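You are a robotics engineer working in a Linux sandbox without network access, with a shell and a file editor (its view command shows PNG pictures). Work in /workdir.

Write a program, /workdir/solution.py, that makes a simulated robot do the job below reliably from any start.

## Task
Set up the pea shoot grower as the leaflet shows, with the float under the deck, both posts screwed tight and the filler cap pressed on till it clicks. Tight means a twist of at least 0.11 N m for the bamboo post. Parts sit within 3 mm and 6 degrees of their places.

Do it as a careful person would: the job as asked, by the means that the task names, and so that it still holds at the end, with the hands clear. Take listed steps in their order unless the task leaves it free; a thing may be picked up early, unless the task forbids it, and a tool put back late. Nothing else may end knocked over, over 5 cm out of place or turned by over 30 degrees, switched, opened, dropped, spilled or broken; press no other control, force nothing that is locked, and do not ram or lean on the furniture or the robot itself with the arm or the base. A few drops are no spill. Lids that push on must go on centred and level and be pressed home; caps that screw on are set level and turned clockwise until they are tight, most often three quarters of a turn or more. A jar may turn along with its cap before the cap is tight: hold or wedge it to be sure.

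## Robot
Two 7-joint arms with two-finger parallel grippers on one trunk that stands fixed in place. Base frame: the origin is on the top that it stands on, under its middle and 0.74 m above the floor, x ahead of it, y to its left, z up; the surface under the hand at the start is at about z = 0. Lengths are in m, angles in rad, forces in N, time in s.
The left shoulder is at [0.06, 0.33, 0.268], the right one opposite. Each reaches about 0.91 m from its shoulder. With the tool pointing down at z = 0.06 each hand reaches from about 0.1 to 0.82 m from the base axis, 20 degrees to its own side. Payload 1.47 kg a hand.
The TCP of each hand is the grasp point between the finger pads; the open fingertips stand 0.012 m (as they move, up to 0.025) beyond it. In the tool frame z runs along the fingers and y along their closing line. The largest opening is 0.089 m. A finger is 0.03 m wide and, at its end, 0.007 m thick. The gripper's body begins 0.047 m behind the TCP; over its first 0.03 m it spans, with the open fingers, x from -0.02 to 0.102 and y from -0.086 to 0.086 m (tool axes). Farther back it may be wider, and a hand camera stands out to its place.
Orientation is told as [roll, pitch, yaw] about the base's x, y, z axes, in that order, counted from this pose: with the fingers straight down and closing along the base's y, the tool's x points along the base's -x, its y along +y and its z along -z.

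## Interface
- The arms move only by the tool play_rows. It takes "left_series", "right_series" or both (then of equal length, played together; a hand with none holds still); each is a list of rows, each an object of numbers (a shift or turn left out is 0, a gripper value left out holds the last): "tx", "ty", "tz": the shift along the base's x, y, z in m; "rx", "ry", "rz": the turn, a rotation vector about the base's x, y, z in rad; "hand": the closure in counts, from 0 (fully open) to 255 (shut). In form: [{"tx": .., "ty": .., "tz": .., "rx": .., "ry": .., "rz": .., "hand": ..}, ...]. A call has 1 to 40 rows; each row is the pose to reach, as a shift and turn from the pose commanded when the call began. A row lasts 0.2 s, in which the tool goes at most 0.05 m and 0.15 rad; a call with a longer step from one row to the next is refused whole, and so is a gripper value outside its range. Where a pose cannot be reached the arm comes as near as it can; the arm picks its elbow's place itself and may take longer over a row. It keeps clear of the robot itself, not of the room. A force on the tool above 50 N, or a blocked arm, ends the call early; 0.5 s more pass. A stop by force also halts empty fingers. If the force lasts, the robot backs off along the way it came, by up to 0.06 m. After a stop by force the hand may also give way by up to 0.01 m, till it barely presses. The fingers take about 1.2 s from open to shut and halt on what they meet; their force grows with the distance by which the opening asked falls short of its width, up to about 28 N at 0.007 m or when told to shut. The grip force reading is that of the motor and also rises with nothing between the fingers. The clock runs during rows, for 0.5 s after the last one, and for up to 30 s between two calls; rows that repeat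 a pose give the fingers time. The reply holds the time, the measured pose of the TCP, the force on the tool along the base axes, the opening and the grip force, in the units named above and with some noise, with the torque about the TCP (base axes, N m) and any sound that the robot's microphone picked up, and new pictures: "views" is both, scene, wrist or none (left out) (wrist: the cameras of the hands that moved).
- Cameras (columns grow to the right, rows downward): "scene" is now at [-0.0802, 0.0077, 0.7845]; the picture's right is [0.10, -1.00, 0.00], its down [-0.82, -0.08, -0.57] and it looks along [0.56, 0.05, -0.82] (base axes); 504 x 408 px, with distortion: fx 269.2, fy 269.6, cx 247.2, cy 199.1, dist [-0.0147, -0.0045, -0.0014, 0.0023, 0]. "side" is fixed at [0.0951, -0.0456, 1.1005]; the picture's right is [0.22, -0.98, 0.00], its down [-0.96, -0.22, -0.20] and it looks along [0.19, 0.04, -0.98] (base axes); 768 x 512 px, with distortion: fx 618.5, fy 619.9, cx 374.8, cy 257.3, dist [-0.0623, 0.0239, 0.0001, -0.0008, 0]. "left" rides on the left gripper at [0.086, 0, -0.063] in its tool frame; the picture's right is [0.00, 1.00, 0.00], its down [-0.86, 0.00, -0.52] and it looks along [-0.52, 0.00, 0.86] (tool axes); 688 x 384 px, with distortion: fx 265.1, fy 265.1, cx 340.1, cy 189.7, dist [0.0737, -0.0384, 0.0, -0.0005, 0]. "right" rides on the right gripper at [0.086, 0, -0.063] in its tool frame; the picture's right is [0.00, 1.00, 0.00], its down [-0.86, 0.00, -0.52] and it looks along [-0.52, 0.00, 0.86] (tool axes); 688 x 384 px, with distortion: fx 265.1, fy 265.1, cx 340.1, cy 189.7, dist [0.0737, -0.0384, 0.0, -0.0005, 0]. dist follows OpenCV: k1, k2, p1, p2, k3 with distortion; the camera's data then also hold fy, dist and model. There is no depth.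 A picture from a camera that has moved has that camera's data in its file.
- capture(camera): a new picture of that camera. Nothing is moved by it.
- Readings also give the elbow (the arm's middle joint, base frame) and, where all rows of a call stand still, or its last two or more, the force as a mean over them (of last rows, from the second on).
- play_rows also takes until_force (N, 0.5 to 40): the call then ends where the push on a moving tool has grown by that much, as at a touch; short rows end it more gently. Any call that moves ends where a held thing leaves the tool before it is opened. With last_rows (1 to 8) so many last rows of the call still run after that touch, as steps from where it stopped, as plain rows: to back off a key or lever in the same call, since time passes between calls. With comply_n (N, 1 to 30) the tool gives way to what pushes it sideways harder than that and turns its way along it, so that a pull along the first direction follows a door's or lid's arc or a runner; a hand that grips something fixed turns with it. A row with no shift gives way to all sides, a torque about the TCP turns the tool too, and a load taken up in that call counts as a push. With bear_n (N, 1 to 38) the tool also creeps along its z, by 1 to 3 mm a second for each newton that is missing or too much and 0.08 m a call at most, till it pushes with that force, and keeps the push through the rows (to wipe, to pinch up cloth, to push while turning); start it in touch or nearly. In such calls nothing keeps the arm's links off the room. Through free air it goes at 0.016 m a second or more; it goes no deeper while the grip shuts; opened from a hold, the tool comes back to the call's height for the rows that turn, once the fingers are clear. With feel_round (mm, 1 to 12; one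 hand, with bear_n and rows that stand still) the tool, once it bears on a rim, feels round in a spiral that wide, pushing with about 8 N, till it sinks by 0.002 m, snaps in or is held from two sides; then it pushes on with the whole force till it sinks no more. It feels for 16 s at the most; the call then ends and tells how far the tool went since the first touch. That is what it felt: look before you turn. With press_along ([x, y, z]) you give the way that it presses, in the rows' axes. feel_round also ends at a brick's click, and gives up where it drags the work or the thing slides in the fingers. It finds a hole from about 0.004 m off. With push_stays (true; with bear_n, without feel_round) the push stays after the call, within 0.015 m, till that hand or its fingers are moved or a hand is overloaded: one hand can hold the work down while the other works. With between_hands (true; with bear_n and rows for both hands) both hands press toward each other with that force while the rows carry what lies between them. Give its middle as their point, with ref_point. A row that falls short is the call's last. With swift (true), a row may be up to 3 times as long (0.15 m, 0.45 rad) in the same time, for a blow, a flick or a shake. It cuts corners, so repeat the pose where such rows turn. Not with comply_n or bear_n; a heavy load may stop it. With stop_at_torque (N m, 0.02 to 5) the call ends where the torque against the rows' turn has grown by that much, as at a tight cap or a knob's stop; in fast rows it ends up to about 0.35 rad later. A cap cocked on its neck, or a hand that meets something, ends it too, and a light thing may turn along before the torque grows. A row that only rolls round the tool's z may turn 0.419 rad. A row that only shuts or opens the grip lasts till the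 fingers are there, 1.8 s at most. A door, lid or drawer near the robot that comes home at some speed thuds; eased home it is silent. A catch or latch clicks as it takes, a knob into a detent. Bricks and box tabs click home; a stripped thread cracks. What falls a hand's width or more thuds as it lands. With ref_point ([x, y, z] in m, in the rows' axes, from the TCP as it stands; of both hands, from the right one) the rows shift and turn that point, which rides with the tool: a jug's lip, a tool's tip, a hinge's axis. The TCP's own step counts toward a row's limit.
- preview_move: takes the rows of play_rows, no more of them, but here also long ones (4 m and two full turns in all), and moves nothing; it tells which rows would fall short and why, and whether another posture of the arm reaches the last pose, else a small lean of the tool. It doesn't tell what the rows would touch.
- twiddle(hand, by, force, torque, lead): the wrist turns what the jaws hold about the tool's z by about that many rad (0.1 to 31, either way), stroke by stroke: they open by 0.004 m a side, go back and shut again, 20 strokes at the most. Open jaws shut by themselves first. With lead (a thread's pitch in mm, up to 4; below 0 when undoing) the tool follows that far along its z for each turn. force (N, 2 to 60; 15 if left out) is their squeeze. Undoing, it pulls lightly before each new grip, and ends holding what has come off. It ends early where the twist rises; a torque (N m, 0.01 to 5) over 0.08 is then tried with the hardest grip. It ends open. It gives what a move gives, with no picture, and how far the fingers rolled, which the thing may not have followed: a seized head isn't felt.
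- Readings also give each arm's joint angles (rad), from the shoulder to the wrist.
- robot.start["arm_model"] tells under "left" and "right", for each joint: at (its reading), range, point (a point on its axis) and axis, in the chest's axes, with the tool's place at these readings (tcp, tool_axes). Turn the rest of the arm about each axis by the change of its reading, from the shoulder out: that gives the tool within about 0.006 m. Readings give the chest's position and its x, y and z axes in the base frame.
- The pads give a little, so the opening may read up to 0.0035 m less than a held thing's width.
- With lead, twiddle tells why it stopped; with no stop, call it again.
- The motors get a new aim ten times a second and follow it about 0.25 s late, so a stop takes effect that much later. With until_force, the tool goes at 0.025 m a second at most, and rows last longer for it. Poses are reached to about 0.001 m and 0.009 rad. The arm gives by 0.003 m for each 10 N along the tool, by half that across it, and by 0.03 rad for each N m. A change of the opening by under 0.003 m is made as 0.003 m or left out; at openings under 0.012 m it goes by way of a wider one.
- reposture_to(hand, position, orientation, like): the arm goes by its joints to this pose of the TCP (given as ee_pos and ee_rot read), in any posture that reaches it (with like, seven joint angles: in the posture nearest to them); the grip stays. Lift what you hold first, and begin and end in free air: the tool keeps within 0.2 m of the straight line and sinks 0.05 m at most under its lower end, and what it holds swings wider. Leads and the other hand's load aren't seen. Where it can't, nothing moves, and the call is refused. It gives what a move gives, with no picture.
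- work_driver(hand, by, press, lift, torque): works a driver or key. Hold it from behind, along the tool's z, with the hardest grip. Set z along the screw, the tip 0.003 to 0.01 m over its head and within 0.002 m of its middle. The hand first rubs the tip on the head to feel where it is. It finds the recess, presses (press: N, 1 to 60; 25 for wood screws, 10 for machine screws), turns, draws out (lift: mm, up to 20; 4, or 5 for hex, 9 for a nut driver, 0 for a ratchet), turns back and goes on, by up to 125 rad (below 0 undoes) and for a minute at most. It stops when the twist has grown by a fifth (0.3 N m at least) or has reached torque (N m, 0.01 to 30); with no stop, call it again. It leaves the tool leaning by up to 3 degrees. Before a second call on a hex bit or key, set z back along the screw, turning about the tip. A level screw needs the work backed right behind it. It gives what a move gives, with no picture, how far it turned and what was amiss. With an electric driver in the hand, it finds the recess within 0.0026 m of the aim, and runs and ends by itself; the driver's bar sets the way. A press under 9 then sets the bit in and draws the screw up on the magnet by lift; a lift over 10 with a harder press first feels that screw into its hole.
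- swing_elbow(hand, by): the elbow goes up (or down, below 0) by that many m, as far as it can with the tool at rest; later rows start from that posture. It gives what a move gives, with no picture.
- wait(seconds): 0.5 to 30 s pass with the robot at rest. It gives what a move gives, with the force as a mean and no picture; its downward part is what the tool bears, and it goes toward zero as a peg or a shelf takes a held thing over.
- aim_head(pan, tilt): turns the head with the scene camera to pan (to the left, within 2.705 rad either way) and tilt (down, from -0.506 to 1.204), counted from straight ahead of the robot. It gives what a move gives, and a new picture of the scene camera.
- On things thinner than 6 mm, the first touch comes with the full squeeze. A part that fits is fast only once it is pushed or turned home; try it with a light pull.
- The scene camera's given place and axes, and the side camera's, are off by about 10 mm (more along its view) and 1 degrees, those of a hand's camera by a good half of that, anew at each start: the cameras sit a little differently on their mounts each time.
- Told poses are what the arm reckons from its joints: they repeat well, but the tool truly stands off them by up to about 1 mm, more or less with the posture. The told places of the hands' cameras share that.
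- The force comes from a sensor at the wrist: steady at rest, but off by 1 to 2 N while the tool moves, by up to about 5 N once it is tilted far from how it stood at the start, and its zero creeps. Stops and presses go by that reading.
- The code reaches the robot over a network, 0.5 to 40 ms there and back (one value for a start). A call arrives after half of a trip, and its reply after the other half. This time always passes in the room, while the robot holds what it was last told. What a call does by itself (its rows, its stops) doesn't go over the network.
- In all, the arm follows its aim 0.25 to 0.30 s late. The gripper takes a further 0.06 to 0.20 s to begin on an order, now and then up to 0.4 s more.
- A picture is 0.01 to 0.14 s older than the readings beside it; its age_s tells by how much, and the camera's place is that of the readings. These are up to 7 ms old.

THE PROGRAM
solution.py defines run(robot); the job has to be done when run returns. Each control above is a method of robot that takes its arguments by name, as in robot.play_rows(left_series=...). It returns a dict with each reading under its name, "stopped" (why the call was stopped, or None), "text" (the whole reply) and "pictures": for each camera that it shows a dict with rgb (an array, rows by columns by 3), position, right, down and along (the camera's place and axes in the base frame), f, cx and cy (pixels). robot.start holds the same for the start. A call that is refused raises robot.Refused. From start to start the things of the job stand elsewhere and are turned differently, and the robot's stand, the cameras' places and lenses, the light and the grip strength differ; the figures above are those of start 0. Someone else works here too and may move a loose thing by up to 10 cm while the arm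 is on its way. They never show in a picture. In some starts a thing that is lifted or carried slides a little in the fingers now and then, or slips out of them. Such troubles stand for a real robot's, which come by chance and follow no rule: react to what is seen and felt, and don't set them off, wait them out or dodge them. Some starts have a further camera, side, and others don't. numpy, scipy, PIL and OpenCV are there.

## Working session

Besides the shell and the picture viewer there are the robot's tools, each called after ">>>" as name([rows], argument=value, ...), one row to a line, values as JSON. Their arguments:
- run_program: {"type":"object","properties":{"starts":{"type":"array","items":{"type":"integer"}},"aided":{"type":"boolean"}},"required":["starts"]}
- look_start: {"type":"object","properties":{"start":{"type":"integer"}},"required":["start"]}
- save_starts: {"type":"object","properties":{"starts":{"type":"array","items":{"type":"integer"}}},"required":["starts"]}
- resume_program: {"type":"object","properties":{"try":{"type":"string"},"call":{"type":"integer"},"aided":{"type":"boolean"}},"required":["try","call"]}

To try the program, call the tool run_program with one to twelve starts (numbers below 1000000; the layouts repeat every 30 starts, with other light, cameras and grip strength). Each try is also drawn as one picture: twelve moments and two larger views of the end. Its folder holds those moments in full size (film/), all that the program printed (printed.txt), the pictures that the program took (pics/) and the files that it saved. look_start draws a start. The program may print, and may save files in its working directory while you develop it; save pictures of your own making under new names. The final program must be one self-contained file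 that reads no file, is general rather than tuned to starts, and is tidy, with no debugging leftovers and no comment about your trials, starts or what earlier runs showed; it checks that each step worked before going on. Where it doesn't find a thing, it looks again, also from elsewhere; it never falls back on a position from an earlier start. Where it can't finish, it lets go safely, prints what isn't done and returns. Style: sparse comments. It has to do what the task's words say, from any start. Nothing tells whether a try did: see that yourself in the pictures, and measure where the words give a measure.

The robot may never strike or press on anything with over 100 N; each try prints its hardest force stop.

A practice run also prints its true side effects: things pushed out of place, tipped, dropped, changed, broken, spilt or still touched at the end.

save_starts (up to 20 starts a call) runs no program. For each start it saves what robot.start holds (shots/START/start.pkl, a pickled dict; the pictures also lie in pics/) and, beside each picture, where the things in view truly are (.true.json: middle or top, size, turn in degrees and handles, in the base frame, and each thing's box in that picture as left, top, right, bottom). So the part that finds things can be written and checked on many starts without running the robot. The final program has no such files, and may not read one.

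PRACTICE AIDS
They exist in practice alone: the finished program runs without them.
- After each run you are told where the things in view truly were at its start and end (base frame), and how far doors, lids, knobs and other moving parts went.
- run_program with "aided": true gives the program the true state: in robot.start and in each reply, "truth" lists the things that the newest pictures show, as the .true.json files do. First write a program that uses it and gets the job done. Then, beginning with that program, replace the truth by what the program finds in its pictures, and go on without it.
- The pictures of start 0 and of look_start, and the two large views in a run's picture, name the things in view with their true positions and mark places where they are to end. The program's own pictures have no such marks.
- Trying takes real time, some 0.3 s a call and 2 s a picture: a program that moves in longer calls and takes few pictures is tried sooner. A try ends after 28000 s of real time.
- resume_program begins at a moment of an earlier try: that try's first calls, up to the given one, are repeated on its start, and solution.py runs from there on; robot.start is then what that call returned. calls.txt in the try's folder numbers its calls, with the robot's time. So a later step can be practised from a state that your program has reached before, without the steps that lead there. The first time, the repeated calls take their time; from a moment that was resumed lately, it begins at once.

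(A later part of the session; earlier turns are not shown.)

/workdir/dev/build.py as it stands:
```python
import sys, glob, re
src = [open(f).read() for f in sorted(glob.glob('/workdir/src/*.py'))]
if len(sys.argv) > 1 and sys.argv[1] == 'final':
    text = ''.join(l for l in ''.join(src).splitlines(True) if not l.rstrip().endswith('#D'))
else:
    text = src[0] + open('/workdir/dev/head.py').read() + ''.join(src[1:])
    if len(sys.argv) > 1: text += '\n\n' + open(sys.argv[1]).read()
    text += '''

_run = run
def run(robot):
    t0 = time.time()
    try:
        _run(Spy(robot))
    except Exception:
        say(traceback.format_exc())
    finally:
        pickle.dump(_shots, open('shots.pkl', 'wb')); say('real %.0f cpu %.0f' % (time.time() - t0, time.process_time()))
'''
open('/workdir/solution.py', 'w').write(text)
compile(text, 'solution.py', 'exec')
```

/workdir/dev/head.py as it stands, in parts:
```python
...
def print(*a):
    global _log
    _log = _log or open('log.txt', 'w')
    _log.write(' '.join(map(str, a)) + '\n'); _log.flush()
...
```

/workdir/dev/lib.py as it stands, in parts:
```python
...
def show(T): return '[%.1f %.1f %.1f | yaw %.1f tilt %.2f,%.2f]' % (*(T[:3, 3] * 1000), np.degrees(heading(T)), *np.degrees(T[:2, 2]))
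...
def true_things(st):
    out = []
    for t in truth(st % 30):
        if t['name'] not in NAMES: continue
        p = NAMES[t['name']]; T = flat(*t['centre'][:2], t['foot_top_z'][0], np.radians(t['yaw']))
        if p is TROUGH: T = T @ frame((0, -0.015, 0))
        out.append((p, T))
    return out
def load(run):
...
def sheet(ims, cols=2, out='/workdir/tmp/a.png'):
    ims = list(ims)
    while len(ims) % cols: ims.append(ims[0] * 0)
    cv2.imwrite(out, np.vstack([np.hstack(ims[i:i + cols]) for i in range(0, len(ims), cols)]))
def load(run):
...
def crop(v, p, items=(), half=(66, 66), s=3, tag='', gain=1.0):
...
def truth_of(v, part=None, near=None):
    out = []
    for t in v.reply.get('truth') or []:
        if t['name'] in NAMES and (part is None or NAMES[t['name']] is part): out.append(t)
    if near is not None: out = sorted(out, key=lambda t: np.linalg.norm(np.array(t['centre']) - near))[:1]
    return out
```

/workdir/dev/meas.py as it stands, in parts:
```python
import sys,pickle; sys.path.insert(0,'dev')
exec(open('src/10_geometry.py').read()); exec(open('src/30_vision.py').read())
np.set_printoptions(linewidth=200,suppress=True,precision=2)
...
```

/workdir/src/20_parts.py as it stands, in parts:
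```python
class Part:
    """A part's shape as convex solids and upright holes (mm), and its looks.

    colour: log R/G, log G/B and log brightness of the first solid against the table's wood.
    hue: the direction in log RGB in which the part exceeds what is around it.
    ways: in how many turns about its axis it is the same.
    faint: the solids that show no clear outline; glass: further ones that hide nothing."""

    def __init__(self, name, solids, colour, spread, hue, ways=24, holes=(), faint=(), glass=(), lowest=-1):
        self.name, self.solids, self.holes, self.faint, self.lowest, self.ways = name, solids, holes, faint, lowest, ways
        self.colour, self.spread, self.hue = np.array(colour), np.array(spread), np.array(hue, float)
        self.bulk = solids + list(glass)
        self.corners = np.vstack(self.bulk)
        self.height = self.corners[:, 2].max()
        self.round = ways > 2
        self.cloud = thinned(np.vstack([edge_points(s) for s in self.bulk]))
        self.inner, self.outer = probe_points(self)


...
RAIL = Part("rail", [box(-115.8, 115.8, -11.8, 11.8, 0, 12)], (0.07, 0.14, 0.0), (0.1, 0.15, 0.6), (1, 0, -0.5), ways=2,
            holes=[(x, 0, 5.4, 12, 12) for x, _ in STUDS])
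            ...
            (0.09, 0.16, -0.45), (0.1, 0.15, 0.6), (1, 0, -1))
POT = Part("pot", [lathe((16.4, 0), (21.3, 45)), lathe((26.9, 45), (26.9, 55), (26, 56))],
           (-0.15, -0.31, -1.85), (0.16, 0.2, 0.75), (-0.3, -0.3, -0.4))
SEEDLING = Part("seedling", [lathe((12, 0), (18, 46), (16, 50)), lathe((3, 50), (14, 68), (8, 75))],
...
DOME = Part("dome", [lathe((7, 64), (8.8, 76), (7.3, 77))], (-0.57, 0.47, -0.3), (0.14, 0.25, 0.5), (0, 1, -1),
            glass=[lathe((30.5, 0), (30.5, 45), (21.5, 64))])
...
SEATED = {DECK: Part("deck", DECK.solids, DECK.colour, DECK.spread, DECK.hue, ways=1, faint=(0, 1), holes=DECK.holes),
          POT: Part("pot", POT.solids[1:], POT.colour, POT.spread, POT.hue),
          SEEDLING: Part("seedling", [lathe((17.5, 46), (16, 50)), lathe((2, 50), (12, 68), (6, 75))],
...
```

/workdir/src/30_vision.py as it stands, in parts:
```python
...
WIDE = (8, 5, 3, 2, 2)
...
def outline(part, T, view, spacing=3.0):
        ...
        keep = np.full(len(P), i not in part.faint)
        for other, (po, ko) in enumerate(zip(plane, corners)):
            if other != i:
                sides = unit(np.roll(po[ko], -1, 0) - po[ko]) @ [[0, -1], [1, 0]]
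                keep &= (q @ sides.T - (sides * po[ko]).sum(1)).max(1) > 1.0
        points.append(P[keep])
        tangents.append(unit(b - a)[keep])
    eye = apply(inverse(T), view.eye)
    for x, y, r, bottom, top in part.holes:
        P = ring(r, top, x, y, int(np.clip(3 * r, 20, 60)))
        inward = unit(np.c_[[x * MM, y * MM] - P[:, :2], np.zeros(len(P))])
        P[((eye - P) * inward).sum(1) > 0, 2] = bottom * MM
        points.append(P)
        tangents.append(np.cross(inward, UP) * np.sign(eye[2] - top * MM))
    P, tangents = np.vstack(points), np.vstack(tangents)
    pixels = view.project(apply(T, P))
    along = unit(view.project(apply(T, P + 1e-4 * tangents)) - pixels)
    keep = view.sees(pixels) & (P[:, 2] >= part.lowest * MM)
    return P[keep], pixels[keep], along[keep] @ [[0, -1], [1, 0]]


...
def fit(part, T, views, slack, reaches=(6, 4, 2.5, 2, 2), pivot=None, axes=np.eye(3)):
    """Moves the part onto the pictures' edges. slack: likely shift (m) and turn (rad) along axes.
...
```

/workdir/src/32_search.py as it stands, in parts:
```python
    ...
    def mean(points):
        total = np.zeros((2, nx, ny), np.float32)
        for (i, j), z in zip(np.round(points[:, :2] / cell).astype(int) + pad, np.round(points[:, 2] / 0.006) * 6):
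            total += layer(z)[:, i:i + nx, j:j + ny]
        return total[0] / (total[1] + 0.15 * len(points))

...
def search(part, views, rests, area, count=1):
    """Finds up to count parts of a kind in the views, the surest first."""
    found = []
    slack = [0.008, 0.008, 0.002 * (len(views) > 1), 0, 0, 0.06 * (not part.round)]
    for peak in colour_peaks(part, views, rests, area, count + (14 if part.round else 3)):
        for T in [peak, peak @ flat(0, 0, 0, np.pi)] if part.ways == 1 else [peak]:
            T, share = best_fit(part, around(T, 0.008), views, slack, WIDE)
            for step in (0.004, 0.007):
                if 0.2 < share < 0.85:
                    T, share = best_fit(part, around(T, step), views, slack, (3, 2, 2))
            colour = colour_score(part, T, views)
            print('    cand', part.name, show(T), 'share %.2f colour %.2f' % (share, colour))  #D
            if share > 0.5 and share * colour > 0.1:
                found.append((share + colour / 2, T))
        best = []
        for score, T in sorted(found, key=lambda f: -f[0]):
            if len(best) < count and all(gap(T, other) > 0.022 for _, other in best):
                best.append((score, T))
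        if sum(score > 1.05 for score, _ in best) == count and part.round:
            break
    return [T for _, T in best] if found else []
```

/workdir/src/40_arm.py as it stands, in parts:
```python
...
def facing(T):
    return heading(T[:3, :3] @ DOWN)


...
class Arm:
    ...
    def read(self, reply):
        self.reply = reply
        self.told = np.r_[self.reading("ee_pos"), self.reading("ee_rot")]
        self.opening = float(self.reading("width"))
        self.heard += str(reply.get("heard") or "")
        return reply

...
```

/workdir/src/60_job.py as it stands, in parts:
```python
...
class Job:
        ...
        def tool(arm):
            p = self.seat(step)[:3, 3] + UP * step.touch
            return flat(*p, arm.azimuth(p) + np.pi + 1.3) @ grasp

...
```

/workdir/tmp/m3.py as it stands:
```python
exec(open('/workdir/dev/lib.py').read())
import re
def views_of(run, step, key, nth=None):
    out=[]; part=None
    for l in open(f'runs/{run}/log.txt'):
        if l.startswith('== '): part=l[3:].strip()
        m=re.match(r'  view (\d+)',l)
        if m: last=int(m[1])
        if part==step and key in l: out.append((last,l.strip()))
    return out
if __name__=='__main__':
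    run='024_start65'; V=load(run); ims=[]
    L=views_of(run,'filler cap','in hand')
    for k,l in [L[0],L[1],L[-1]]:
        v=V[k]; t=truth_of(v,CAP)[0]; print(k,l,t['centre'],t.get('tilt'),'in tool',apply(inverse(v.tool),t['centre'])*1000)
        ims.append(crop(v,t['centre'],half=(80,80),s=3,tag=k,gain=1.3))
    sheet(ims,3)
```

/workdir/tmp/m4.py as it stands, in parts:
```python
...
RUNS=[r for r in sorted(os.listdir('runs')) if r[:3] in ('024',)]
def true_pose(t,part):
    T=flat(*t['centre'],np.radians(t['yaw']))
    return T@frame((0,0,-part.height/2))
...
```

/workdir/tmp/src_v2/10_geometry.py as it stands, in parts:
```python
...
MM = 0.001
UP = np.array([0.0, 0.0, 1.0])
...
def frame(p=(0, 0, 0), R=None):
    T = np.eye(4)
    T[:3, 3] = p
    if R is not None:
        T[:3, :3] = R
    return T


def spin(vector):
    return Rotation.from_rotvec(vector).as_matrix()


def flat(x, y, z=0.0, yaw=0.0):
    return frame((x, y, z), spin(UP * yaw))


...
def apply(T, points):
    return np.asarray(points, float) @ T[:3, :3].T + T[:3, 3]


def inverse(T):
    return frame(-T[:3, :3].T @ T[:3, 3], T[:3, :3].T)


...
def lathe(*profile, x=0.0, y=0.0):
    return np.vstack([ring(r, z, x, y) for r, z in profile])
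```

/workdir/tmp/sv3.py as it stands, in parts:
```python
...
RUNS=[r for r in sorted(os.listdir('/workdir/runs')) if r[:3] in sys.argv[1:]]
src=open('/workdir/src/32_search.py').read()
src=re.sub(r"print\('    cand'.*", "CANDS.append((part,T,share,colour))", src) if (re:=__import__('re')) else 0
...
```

View /workdir/tmp/a.png

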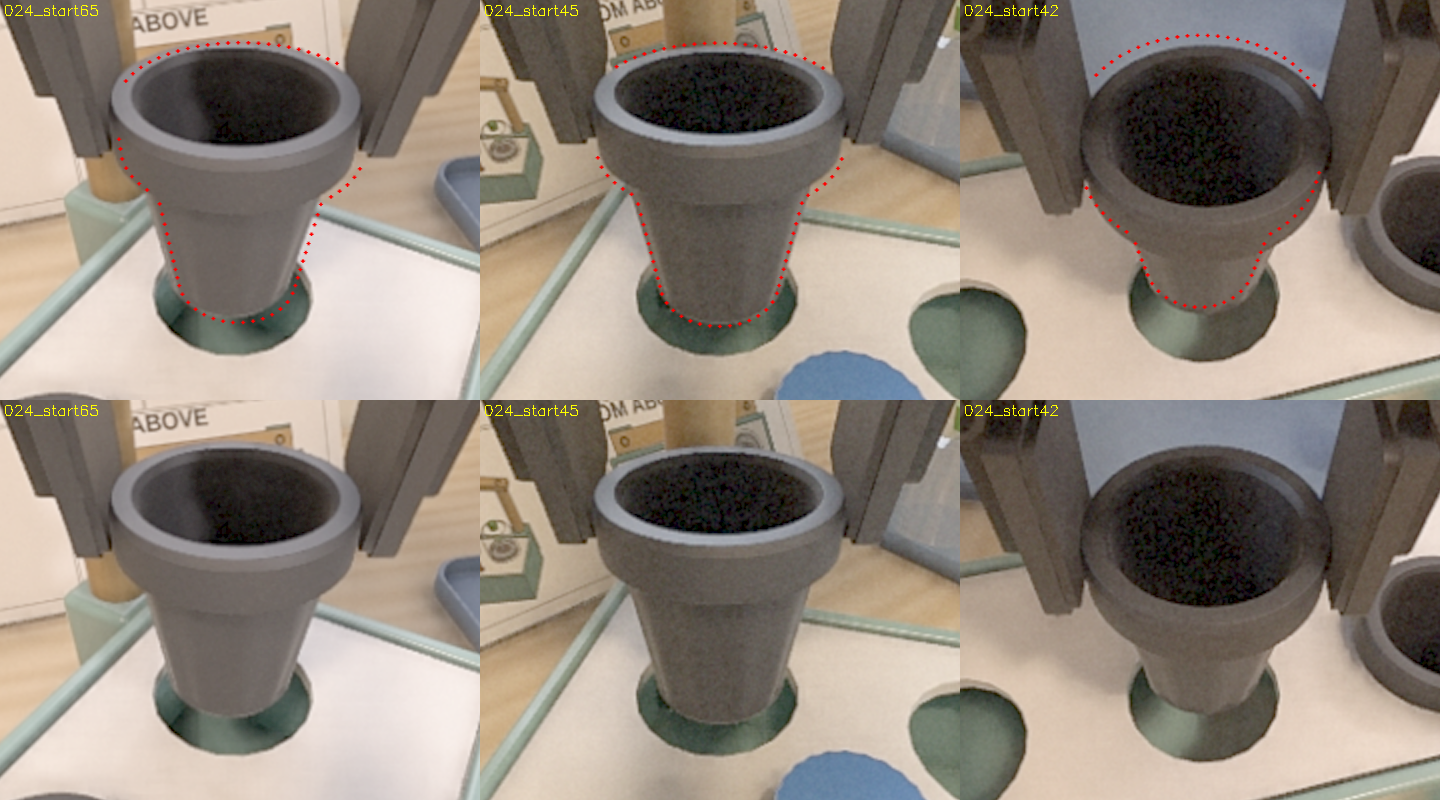

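```bash
cd /workdir && python3 - <<'EOF'
s=open('src/20_parts.py').read()
def rep(a,b,cnt=1):
    global s
    assert s.count(a)==cnt,(a,s.count(a))
    s=s.replace(a,b)
rep('''    faint: the solids that show no clear outline; glass: further ones that hide nothing."""
''','''    faint: the solids that show no clear outline; glass: further ones that hide nothing.
    mouths: holes that have more of the hue than their edge has."""
''')
rep('''ways=24, holes=(), faint=(), glass=(), lowest=-1):
        self.name, self.solids, self.holes, self.faint, self.lowest, self.ways = name, solids, holes, faint, lowest, ways
''','''ways=24, holes=(), mouths=(), faint=(), glass=(), lowest=-1):
        self.name, self.solids, self.faint, self.lowest, self.ways = name, solids, faint, lowest, ways
        self.holes, self.mouths = list(holes), list(mouths)
''')
rep('''(-0.3, -0.3, -0.4))''','''(-0.3, -0.3, -0.4), mouths=[(0, 0, 22.2, 56, 56)])''')
rep('''POT.spread, POT.hue)''','''POT.spread, POT.hue, mouths=POT.mouths)''')
open('src/20_parts.py','w').write(s)
s=open('src/30_vision.py').read()
rep('''    for x, y, r, bottom, top in part.holes:
''','''    for i, (x, y, r, bottom, top) in enumerate(part.holes + part.mouths):
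''')
rep('''np.cross(inward, UP) * np.sign(eye[2] - top * MM))''','''np.cross(inward, UP) * np.sign(eye[2] - top * MM) * (1 if i < len(part.holes) else -1))''')
open('src/30_vision.py','w').write(s)
EOF
cat > tmp/pm.py <<'EOF'
exec(open('/workdir/tmp/m4.py').read().split("def one")[0])
def data(run):
    V=load(run); out=[]
    for key in ('close look','in hand','CHECK flat'):
        for k,l in views_of(run,'pot',key)[:3]:
            v=V[k]; t=truth_of(v,POT,apply(v.tool,(0,0,0.04)))
            if t and t[0].get('tilt',0)<=1 and np.linalg.norm(np.array(t[0]['centre'])[:2]-v.tool[:2,3])<0.04: v.reply=None; out.append((key,v,true_pose(t[0],POT)))
    return out
with Pool(2) as P: D=sum(P.map(data,RUNS),[])
def ev(args):
    r0,z0=args
    m=[(0,0,r0,z0,z0)] if r0 else []
    o=str(args)
    for key in ('close look','in hand','CHECK flat'):
        part=Part('pot',POT.solids[1:] if key[0]=='C' else POT.solids,POT.colour,POT.spread,POT.hue,mouths=m)
        r=[]
        for k,v,T in D:
            if k==key:
                F,s=fit(part,T,[v],[0.003,0.003,0.003,0,0,0],(6,4,3,2,2)); r.append(np.r_[(F-T)[:3,3]@spin(UP*facing(v.tool))*1000,s])
        o+=' | %s %s %s'%(key[:3],np.median(r,0),np.std(r,0)[:3])
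    return o
with Pool(2) as P: print('\n'.join(P.map(ev,[(0,0),(21.8,56),(22.2,56),(22.6,56),(23,56),(22.2,55.5),(22.2,55),(21.8,55),(22.6,55.5)])))
EOF
OMP_NUM_THREADS=1 python3 tmp/pm.py
```

```text
(0, 0) | clo [ 0.01  0.05 -0.48  0.89] [0.77 0.76 0.54] | in  [-0.84  0.18 -0.39  0.63] [0.99 0.69 0.87] | CHE [ 0.12  0.3  -0.64  0.94] [0.69 0.61 0.62]
(21.8, 56) | clo [ 0.03  0.07 -0.38  0.91] [0.76 0.76 0.52] | in  [-0.5   0.2  -0.16  0.65] [1.1  0.7  0.68] | CHE [ 0.    0.33 -0.22  0.95] [0.68 0.61 0.65]
(22.2, 56) | clo [ 0.75  0.07 -0.77  0.86] [0.91 0.75 0.51] | in  [ 0.01  0.19 -0.45  0.58] [1.44 0.72 0.86] | CHE [ 0.16  0.29 -0.6   0.85] [0.78 0.6  0.63]
(22.6, 56) | clo [ 0.19  0.07 -0.7   0.75] [0.81 0.75 0.56] | in  [-0.19  0.1  -0.4   0.52] [1.44 0.67 0.83] | CHE [ 0.26  0.29 -0.88  0.74] [0.75 0.6  0.65]
(23, 56) | clo [ 0.27  0.06 -0.54  0.66] [0.82 0.76 0.76] | in  [-0.16  0.12 -0.29  0.47] [1.23 0.55 0.76] | CHE [ 0.25  0.32 -0.84  0.68] [0.72 0.57 0.75]
(22.2, 55.5) | clo [ 0.55  0.1  -0.52  0.83] [0.85 0.75 0.5 ] | in  [-0.06  0.3  -0.19  0.53] [1.41 0.71 0.91] | CHE [ 0.05  0.31 -0.48  0.81] [0.69 0.6  0.57]
(22.2, 55) | clo [ 0.15  0.09 -0.35  0.75] [0.76 0.75 0.53] | in  [-0.23  0.38 -0.2   0.45] [1.15 0.67 0.91] | CHE [ 0.06  0.31 -0.52  0.75] [0.69 0.61 0.61]
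(21.8, 55) | clo [ 0.04  0.1  -0.28  0.69] [0.79 0.76 0.8 ] | in  [-0.29  0.34 -0.12  0.46] [1.06 0.71 0.73] | CHE [ 0.08  0.32 -0.47  0.69] [0.68 0.62 0.72]
(22.6, 55.5) | clo [ 0.22  0.05 -0.56  0.75] [0.8  0.76 0.54] | in  [-0.35  0.23 -0.02  0.53] [1.4  0.7  0.96] | CHE [ 0.1   0.31 -0.51  0.76] [0.73 0.6  0.66]
```

```bash
cd /workdir && sed -i 's/P.map(ev,\[.*\])))/P.map(ev,[(21.2,56),(21.5,56),(21.8,56.4),(21.5,56.4),(21.2,56.4),(21.5,56.8)])))/' tmp/pm.py && OMP_NUM_THREADS=1 python3 tmp/pm.py; cat > tmp/v3.py <<'EOF'
exec(open('/workdir/tmp/m3.py').read().split("if __name__")[0])
ims=[]
POT.mouths=[(0,0,21.6,56,56)]
for run,n in [('024_start65',2),('024_start45',0),('024_start42',1),('024_start39',0),('024_start40',1),('024_start68',1)]:
    V=load(run); k,l=views_of(run,'pot','in hand')[n]; v=V[k]; t=truth_of(v,POT,apply(v.tool,(0,0,0.04)))[0]
    T=flat(*t['centre'])@frame((0,0,-POT.height/2)); F,s=fit(POT,T,[v],[0.003,0.003,0.003,0.02,0.02,0],WIDE); print(show(inverse(T)@F),s)
    im=crop(v,t['centre'],[(POT,F)],half=(85,85),s=3,tag=run,gain=2.0); ims.append(im)
sheet(ims,3)
EOF
python3 tmp/v3.py
```

```text
(21.2, 56) | clo [-0.32  0.09 -0.23  0.79] [0.74 0.75 0.55] | in  [-1.17  0.28  0.01  0.63] [0.97 0.76 0.68] | CHE [ 0.    0.32 -0.53  0.8 ] [0.69 0.61 0.59]
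(21.5, 56) | clo [-0.43  0.07 -0.18  0.9 ] [0.77 0.76 0.53] | in  [-0.77  0.16 -0.01  0.68] [0.95 0.72 0.71] | CHE [-0.2   0.36 -0.05  0.95] [0.72 0.62 0.63]
(21.8, 56.4) | clo [-0.01  0.06 -0.51  0.9 ] [0.73 0.76 0.52] | in  [-0.71  0.17 -0.41  0.66] [1.   0.71 0.66] | CHE [ 0.12  0.31 -0.54  0.95] [0.68 0.61 0.64]
(21.5, 56.4) | clo [-0.32  0.08 -0.11  0.88] [0.72 0.76 0.51] | in  [-1.06  0.17 -0.11  0.66] [1.   0.69 0.67] | CHE [-0.1   0.36 -0.21  0.95] [0.69 0.61 0.66]
(21.2, 56.4) | clo [-0.24  0.03 -0.23  0.82] [0.75 0.76 0.53] | in  [-1.32  0.21  0.14  0.62] [0.99 0.66 0.75] | CHE [-0.16  0.33 -0.32  0.9 ] [0.72 0.63 0.63]
(21.5, 56.8) | clo [-0.15  0.07 -0.44  0.87] [0.73 0.76 0.51] | in  [-0.97  0.23 -0.26  0.6 ] [0.87 0.67 0.69] | CHE [ 0.05  0.31 -0.49  0.94] [0.69 0.61 0.63]
[0.5 2.0 0.6 | yaw 0.0 tilt 0.18,-0.51] 0.6047237206976074
[1.6 -0.0 -0.3 | yaw 0.0 tilt 0.31,-1.26] 0.5500406651954065
[-0.8 1.9 -0.6 | yaw 0.0 tilt -0.43,0.27] 0.3553424503872928
[0.6 0.1 0.2 | yaw 0.0 tilt -0.35,-0.16] 0.7390362086715565
[-0.6 -0.5 -0.8 | yaw 0.0 tilt -0.25,-0.21] 0.6954595313533264
[0.6 1.4 0.2 | yaw 0.0 tilt -0.24,-0.08] 0.7707280742161237
```

View /workdir/tmp/a.png

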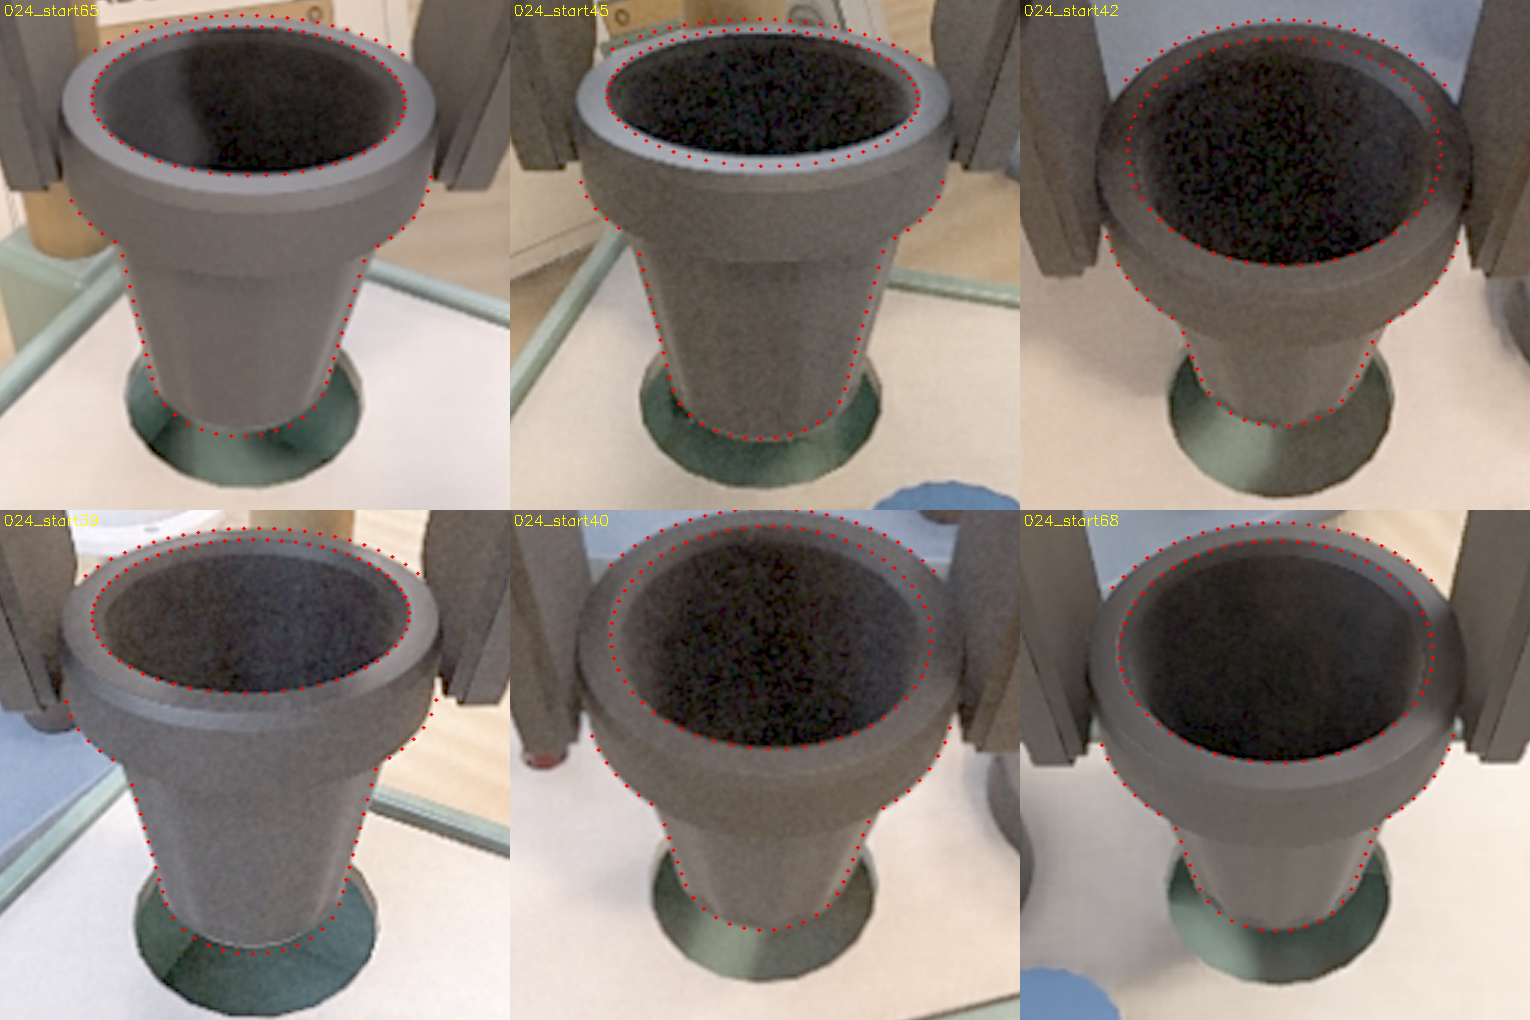

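```bash
cd /workdir && python3 - <<'EOF'
s=open('tmp/pm.py').read()
s=s[:s.index('def ev(')]+'''
def ev(args):
    r0,zb,b0,b1,ch=args
    m=[(0,0,r0,zb,56)]; sol=[lathe((b0, 0), (b1, 45)), lathe((26.9, 45), (26.9, 56-ch), (26.9-ch, 56))]
    o=str(args)
    for key in ('close look','in hand','CHECK flat'):
        part=Part('pot',sol[1:] if key[0]=='C' else sol,POT.colour,POT.spread,POT.hue,mouths=m)
        r=[]
        for k,v,T in D:
            if k==key:
                F,s=fit(part,T,[v],[0.003,0.003,0.003,0,0,0],(6,4,3,2,2)); r.append(np.r_[(F-T)[:3,3]@spin(UP*facing(v.tool))*1000,s])
        o+=' | %s %s %.3f %s'%(key[:3],np.median(r,0)[:3],np.mean(r,0)[3],np.std(r,0)[:3])
    return o
with Pool(2) as P: print('\\n'.join(P.map(ev,[(21.6,56,16.4,21.3,1),(21.6,54.5,16.4,21.3,1),(21.3,54,16.4,21.3,1),(21.6,56,16.4,21.3,1.6),(21.6,56,16.8,21.8,1),(21.6,56,16.4,21.9,1.6),(21.6,56,16,21.9,1.6),(21.6,55,16.6,21.9,1.6),(21.6,56,16.6,22.3,1.6),(21.6,56,16.6,21.9,2.2)])))
'''
open('tmp/pm.py','w').write(s)
EOF
OMP_NUM_THREADS=1 python3 tmp/pm.py
```

```text
(21.6, 56, 16.4, 21.3, 1) | clo [-0.36  0.07 -0.08] 0.892 [0.76 0.76 0.52] | in  [-0.8   0.17  0.04] 0.653 [0.95 0.71 0.68] | CHE [-0.24  0.36  0.05] 0.947 [0.7  0.62 0.67]
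(21.6, 54.5, 16.4, 21.3, 1) | clo [-0.18  0.05 -0.31] 0.756 [0.81 0.75 0.52] | in  [-0.79  0.28 -0.2 ] 0.551 [1.04 0.75 0.83] | CHE [ 0.11  0.31 -0.58] 0.843 [0.68 0.61 0.61]
(21.3, 54, 16.4, 21.3, 1) | clo [-0.16  0.06 -0.45] 0.839 [0.8  0.76 0.68] | in  [-0.98  0.16 -0.1 ] 0.668 [1.11 0.75 0.81] | CHE [ 0.14  0.31 -0.69] 0.904 [0.69 0.61 0.65]
(21.6, 56, 16.4, 21.3, 1.6) | clo [-0.57  0.08  0.42] 0.889 [0.73 0.75 0.51] | in  [-1.23  0.19  0.31] 0.666 [0.97 0.74 0.57] | CHE [-0.57  0.34  0.51] 0.943 [0.69 0.61 0.64]
(21.6, 56, 16.8, 21.8, 1) | clo [-0.28  0.02 -0.12] 0.874 [0.73 0.76 0.51] | in  [-0.63  0.24 -0.14] 0.672 [0.75 0.71 0.65] | CHE [-0.24  0.36  0.05] 0.947 [0.7  0.62 0.67]
(21.6, 56, 16.4, 21.9, 1.6) | clo [-0.57  0.08  0.42] 0.898 [0.73 0.75 0.51] | in  [-1.25  0.21  0.22] 0.686 [0.89 0.74 0.58] | CHE [-0.57  0.34  0.51] 0.943 [0.69 0.61 0.64]
(21.6, 56, 16, 21.9, 1.6) | clo [-0.6   0.1   0.55] 0.901 [0.73 0.75 0.51] | in  [-1.23  0.18  0.36] 0.681 [1.03 0.75 0.57] | CHE [-0.57  0.34  0.51] 0.943 [0.69 0.61 0.64]
(21.6, 55, 16.6, 21.9, 1.6) | clo [-0.61  0.01  0.49] 0.810 [0.75 0.75 0.5 ] | in  [-1.14  0.19  0.37] 0.580 [0.78 0.76 0.59] | CHE [-0.65  0.36  0.48] 0.871 [0.7  0.61 0.57]
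(21.6, 56, 16.6, 22.3, 1.6) | clo [-0.41  0.03  0.3 ] 0.888 [0.72 0.75 0.49] | in  [-0.95  0.19  0.19] 0.691 [0.73 0.75 0.56] | CHE [-0.57  0.34  0.51] 0.943 [0.69 0.61 0.64]
(21.6, 56, 16.6, 21.9, 2.2) | clo [-0.52  0.07  0.53] 0.877 [0.7  0.75 0.49] | in  [-1.33  0.18  0.58] 0.664 [0.74 0.75 0.57] | CHE [-0.69  0.33  0.68] 0.929 [0.69 0.61 0.63]
```

```bash
cd /workdir && python3 - <<'EOF'
s=open('src/20_parts.py').read()
def rep(a,b,cnt=1):
    global s
    assert s.count(a)==cnt,(a,s.count(a))
    s=s.replace(a,b)
rep("lathe((16.4, 0), (21.3, 45)), lathe((26.9, 45), (26.9, 55), (26, 56))","lathe((16.6, 0), (22.2, 45)), lathe((26.9, 45), (26.9, 54.8), (25.7, 56))")
rep("(0, 0, 22.2, 56, 56)","(0, 0, 21.75, 56, 56)")
open('src/20_parts.py','w').write(s)
s=open('src/32_search.py').read()
rep("    slack = [0.008, 0.008, 0.002 * (len(views) > 1), 0, 0, 0.06 * (not part.round)]\n","    slant = 0.02 * (part is RAIL)\n    slack = [0.008, 0.008, 0.002 * (len(views) > 1), slant, slant, 0.06 * (not part.round)]\n")
open('src/32_search.py','w').write(s)
EOF
OMP_NUM_THREADS=1 python3 tmp/ih.py 024 016;  OMP_NUM_THREADS=1 python3 tmp/sv3.py 015 016 024 | awk '/cpu/{bad=0; for(i=7;i<NF-1;i++) if ($i+0>3) bad=1; if(bad) print; next} {print}'
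```

```text
float 23 none [] fit [ 0.47  0.07 -0.51] [0.87 0.82 0.49] prior [ 0.55 -0.06 -0.35] [0.85 0.79 0.53]
filler cap 25 none [] fit [ 0.15 -0.46 -0.52] [1.13 0.71 0.48] prior [ 0.19 -0.58 -0.65] [1.1  0.69 1.05]
      ('016_start33', 'filler cap', array([ 2.29,  0.57, -0.65]), array([ 2.25,  0.38, -1.06]), array([0., 0.]))
      ('016_start33', 'filler cap', array([ 2.59,  0.36, -0.43]), array([ 2.59,  0.2 , -0.44]), array([0., 0.]))
      ('016_start37', 'filler cap', array([ 2.21, -0.04, -2.22]), array([ 1.75, -0.05, -4.87]), array([0.27, 0.  ]))
post 34 none [] fit [ 0.2  -0.13 -0.14] [0.94 0.64 0.67] prior [ 0.36 -0.23 -0.26] [0.92 0.66 0.83]
pot 52 none [] fit [ 0.1   0.12 -0.3 ] [0.94 0.75 0.67] prior [ 0.13 -0.09 -0.5 ] [0.96 0.79 0.92]
      ('024_start42', 'pot', array([-1.92, -1.13, -0.89]), array([-1.91, -0.93, -0.69]), array([0., 1.]))
      ('024_start42', 'pot', array([-0.65,  0.71, -2.8 ]), array([-0.5 ,  0.66, -2.94]), array([0.1, 0. ]))
      ('024_start45', 'pot', array([ 3.2 ,  0.48, -0.44]), array([ 3.36, -0.07,  0.9 ]), array([0., 3.]))
seedling 45 none ['65'] fit [ 0.15 -0.02 -0.02] [1.04 0.68 0.98] prior [ 0.14 -0.06  0.06] [1.05 0.67 0.88]
      ('024_start39', 'seedling', array([2.62, 0.26, 0.98]), array([2.56, 0.33, 0.86]), array([0.34, 0.  ]))
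      ('024_start40', 'seedling', array([2.22, 0.1 , 0.16]), array([ 2.16,  0.02, -0.03]), array([0.54, 0.  ]))
      ('024_start42', 'seedling', array([ 2.44,  0.94, -2.42]), array([ 2.45,  0.93, -2.38]), array([0.28, 0.  ]))
      ('024_start45', 'seedling', array([ 1.59, -0.05,  4.37]), array([ 1.58, -0.24,  4.32]), array([0.48, 1.  ]))
dome 40 none [] fit [-0.79  0.2  -0.45] [0.9  0.63 0.51] prior [-0.81  0.07 -0.73] [0.93 0.71 0.56]
      ('016_start37', 'dome', array([ 1.31,  0.92, -1.29]), array([ 1.51, -0.64, -1.71]), array([2.49, 2.  ]))
rail 15 none [] fit [-0.2   0.21  0.48] [7.74 0.82 0.88] prior [-0.26 -0.29  0.41] [7.69 0.71 2.19]
      ('024_start39', 'rail', array([-2.25,  0.36,  0.04]), array([-2.33,  0.19,  0.29]), array([0., 0.]))
      ('024_start87', 'rail', array([-30.94,   1.44,  -1.06]), array([-30.71,   1.  ,  -2.9 ]), array([4.95, 4.  ]))
deck 22 none ['37'] fit [-0.28  0.41  0.7 ] [0.94 0.64 0.55] prior [-0.19 -0.07  0.84] [0.91 0.66 0.58]
deck TRUE lowest [[0.96, 0.65], [0.98, 0.75], [0.97, 0.76], [0.92, 0.81]] FALSE best [[0.64, 0.58], [0.64, 0.58], [0.64, 0.57], [0.64, 0.56], [0.64, 0.51]]
dome TRUE lowest [[0.65, 0.72], [0.94, 0.54], [0.72, 0.75], [0.97, 0.57]] FALSE best [[0.52, 0.17], [0.46, 0.17], [0.39, 0.19], [0.0, 0.0]]
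filler cap TRUE lowest [[1.0, 0.27], [0.98, 0.3], [0.9, 0.35], [0.98, 0.37]] FALSE best [[0, 0]]
float TRUE lowest [[0.52, 0.36], [0.63, 0.32], [0.55, 0.44], [0.69, 0.38]] FALSE best [[0.44, 0.35], [0.15, 0.14], [0.14, 0.15], [0.14, 0.12], [0.15, 0.1]]
post TRUE lowest [[0.98, 0.32], [0.92, 0.41], [1.0, 0.42], [0.98, 0.43]] FALSE best [[0.17, 0.35], [0.14, 0.34], [0.12, 0.38], [0.12, 0.36], [0.12, 0.34]]
pot TRUE lowest [[0.47, 0.27], [0.63, 0.28], [0.62, 0.29], [0.63, 0.29]] FALSE best [[0.43, 0.29], [0.38, 0.27], [0.37, 0.28], [0.31, 0.22], [0.31, 0.22]]
rail TRUE lowest [[0.83, 0.82], [1.0, 0.69], [0.9, 0.77], [0.89, 0.79]] FALSE best [[0.7, 0.65], [0.68, 0.66], [0.69, 0.65], [0.69, 0.63], [0.68, 0.63]]
seedling TRUE lowest [[1.0, 0.16], [0.94, 0.2], [1.0, 0.19], [1.0, 0.19]] FALSE best [[0.53, 0.23], [0.3, 0.26], [0.3, 0.25], [0.3, 0.21], [0.2, 0.26]]
trough TRUE lowest [[0.64, 0.23], [0.9, 0.25], [0.8, 0.4], [0.78, 0.49]] FALSE best [[0.75, 0.53], [0.77, 0.51], [0.77, 0.51], [0.77, 0.51], [0.77, 0.51]]
```

```bash
cd /workdir && cat > tmp/v4.py <<'EOF'
exec(open('/workdir/tmp/m3.py').read().split("if __name__")[0])
for run,part in [('024_start41',POT),('024_start45',DOME),('024_start46',DOME)]:
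    V=load(run); tt=[T for p,T in true_things(int(run[-2:])) if p is part]
    for k,l in views_of(run,part.name,'close look'):
        v=V[k]; t=truth_of(v,part,apply(v.tool,(0,0,0.06)))[0]
        print(run,l[11:],'truth',t['centre'],t.get('tilt'),'from start %.0f'%min(np.linalg.norm(T[:2,3]-t['centre'][:2])*1000 for T in tt))
EOF
python3 tmp/v4.py
```

```text
024_start41 [349.7 -194.3 1.6 | yaw 0.0 tilt 0.00,0.00] share 0.59 colour 0.32 moved 0.9 truth [0.35, -0.195, 0.032] 0 from start 0
024_start41 [316.8 -281.6 3.1 | yaw 0.0 tilt 0.00,0.00] share 0.88 colour 0.16 moved 1.2 truth [0.316, -0.281, 0.032] 0 from start 0
024_start41 [344.4 -364.8 2.4 | yaw 0.0 tilt 0.00,0.00] share 0.00 colour 0.00 moved 0.0 truth [0.389, -0.342, 0.032] 0 from start 51
024_start41 [389.4 -342.4 3.0 | yaw 0.0 tilt 0.00,0.00] share 0.90 colour 0.22 moved 0.9 truth [0.389, -0.342, 0.032] 0 from start 51
024_start45 [467.8 -194.8 3.6 | yaw 0.0 tilt 0.00,0.00] share 0.00 colour 0.00 moved 0.0 truth [0.398, -0.238, 0.043] 0 from start 82
024_start45 [399.2 -237.8 4.0 | yaw 0.0 tilt 0.00,0.00] share 1.00 colour 0.34 moved 1.2 truth [0.398, -0.238, 0.043] 0 from start 82
024_start45 [469.0 -280.0 3.7 | yaw 0.0 tilt 0.00,0.00] share 1.00 colour 0.35 moved 0.9 truth [0.468, -0.28, 0.043] 0 from start 0
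024_start45 [469.4 -365.1 3.8 | yaw 0.0 tilt 0.00,0.00] share 1.00 colour 0.36 moved 1.0 truth [0.468, -0.365, 0.043] 0 from start 0
024_start46 [446.5 -207.1 3.4 | yaw 0.0 tilt 0.00,0.00] share 0.00 colour 0.00 moved 0.0 truth [0.388, -0.224, 0.043] 0 from start 60
024_start46 [365.0 -231.1 3.6 | yaw 0.0 tilt 0.00,0.00] share 1.00 colour 0.24 moved 0.9 truth [0.363, -0.232, 0.043] 0 from start 87
024_start46 [447.5 -291.7 3.6 | yaw 0.0 tilt 0.00,0.00] share 1.00 colour 0.39 moved 1.3 truth [0.445, -0.292, 0.043] 0 from start 0
024_start46 [447.4 -376.6 3.6 | yaw 0.0 tilt 0.00,0.00] share 1.00 colour 0.30 moved 1.2 truth [0.445, -0.377, 0.043] 0 from start 0
```

```bash
cd /workdir && python3 dev/build.py && cp -r src tmp/src_v3
```

```text
(no output)
```

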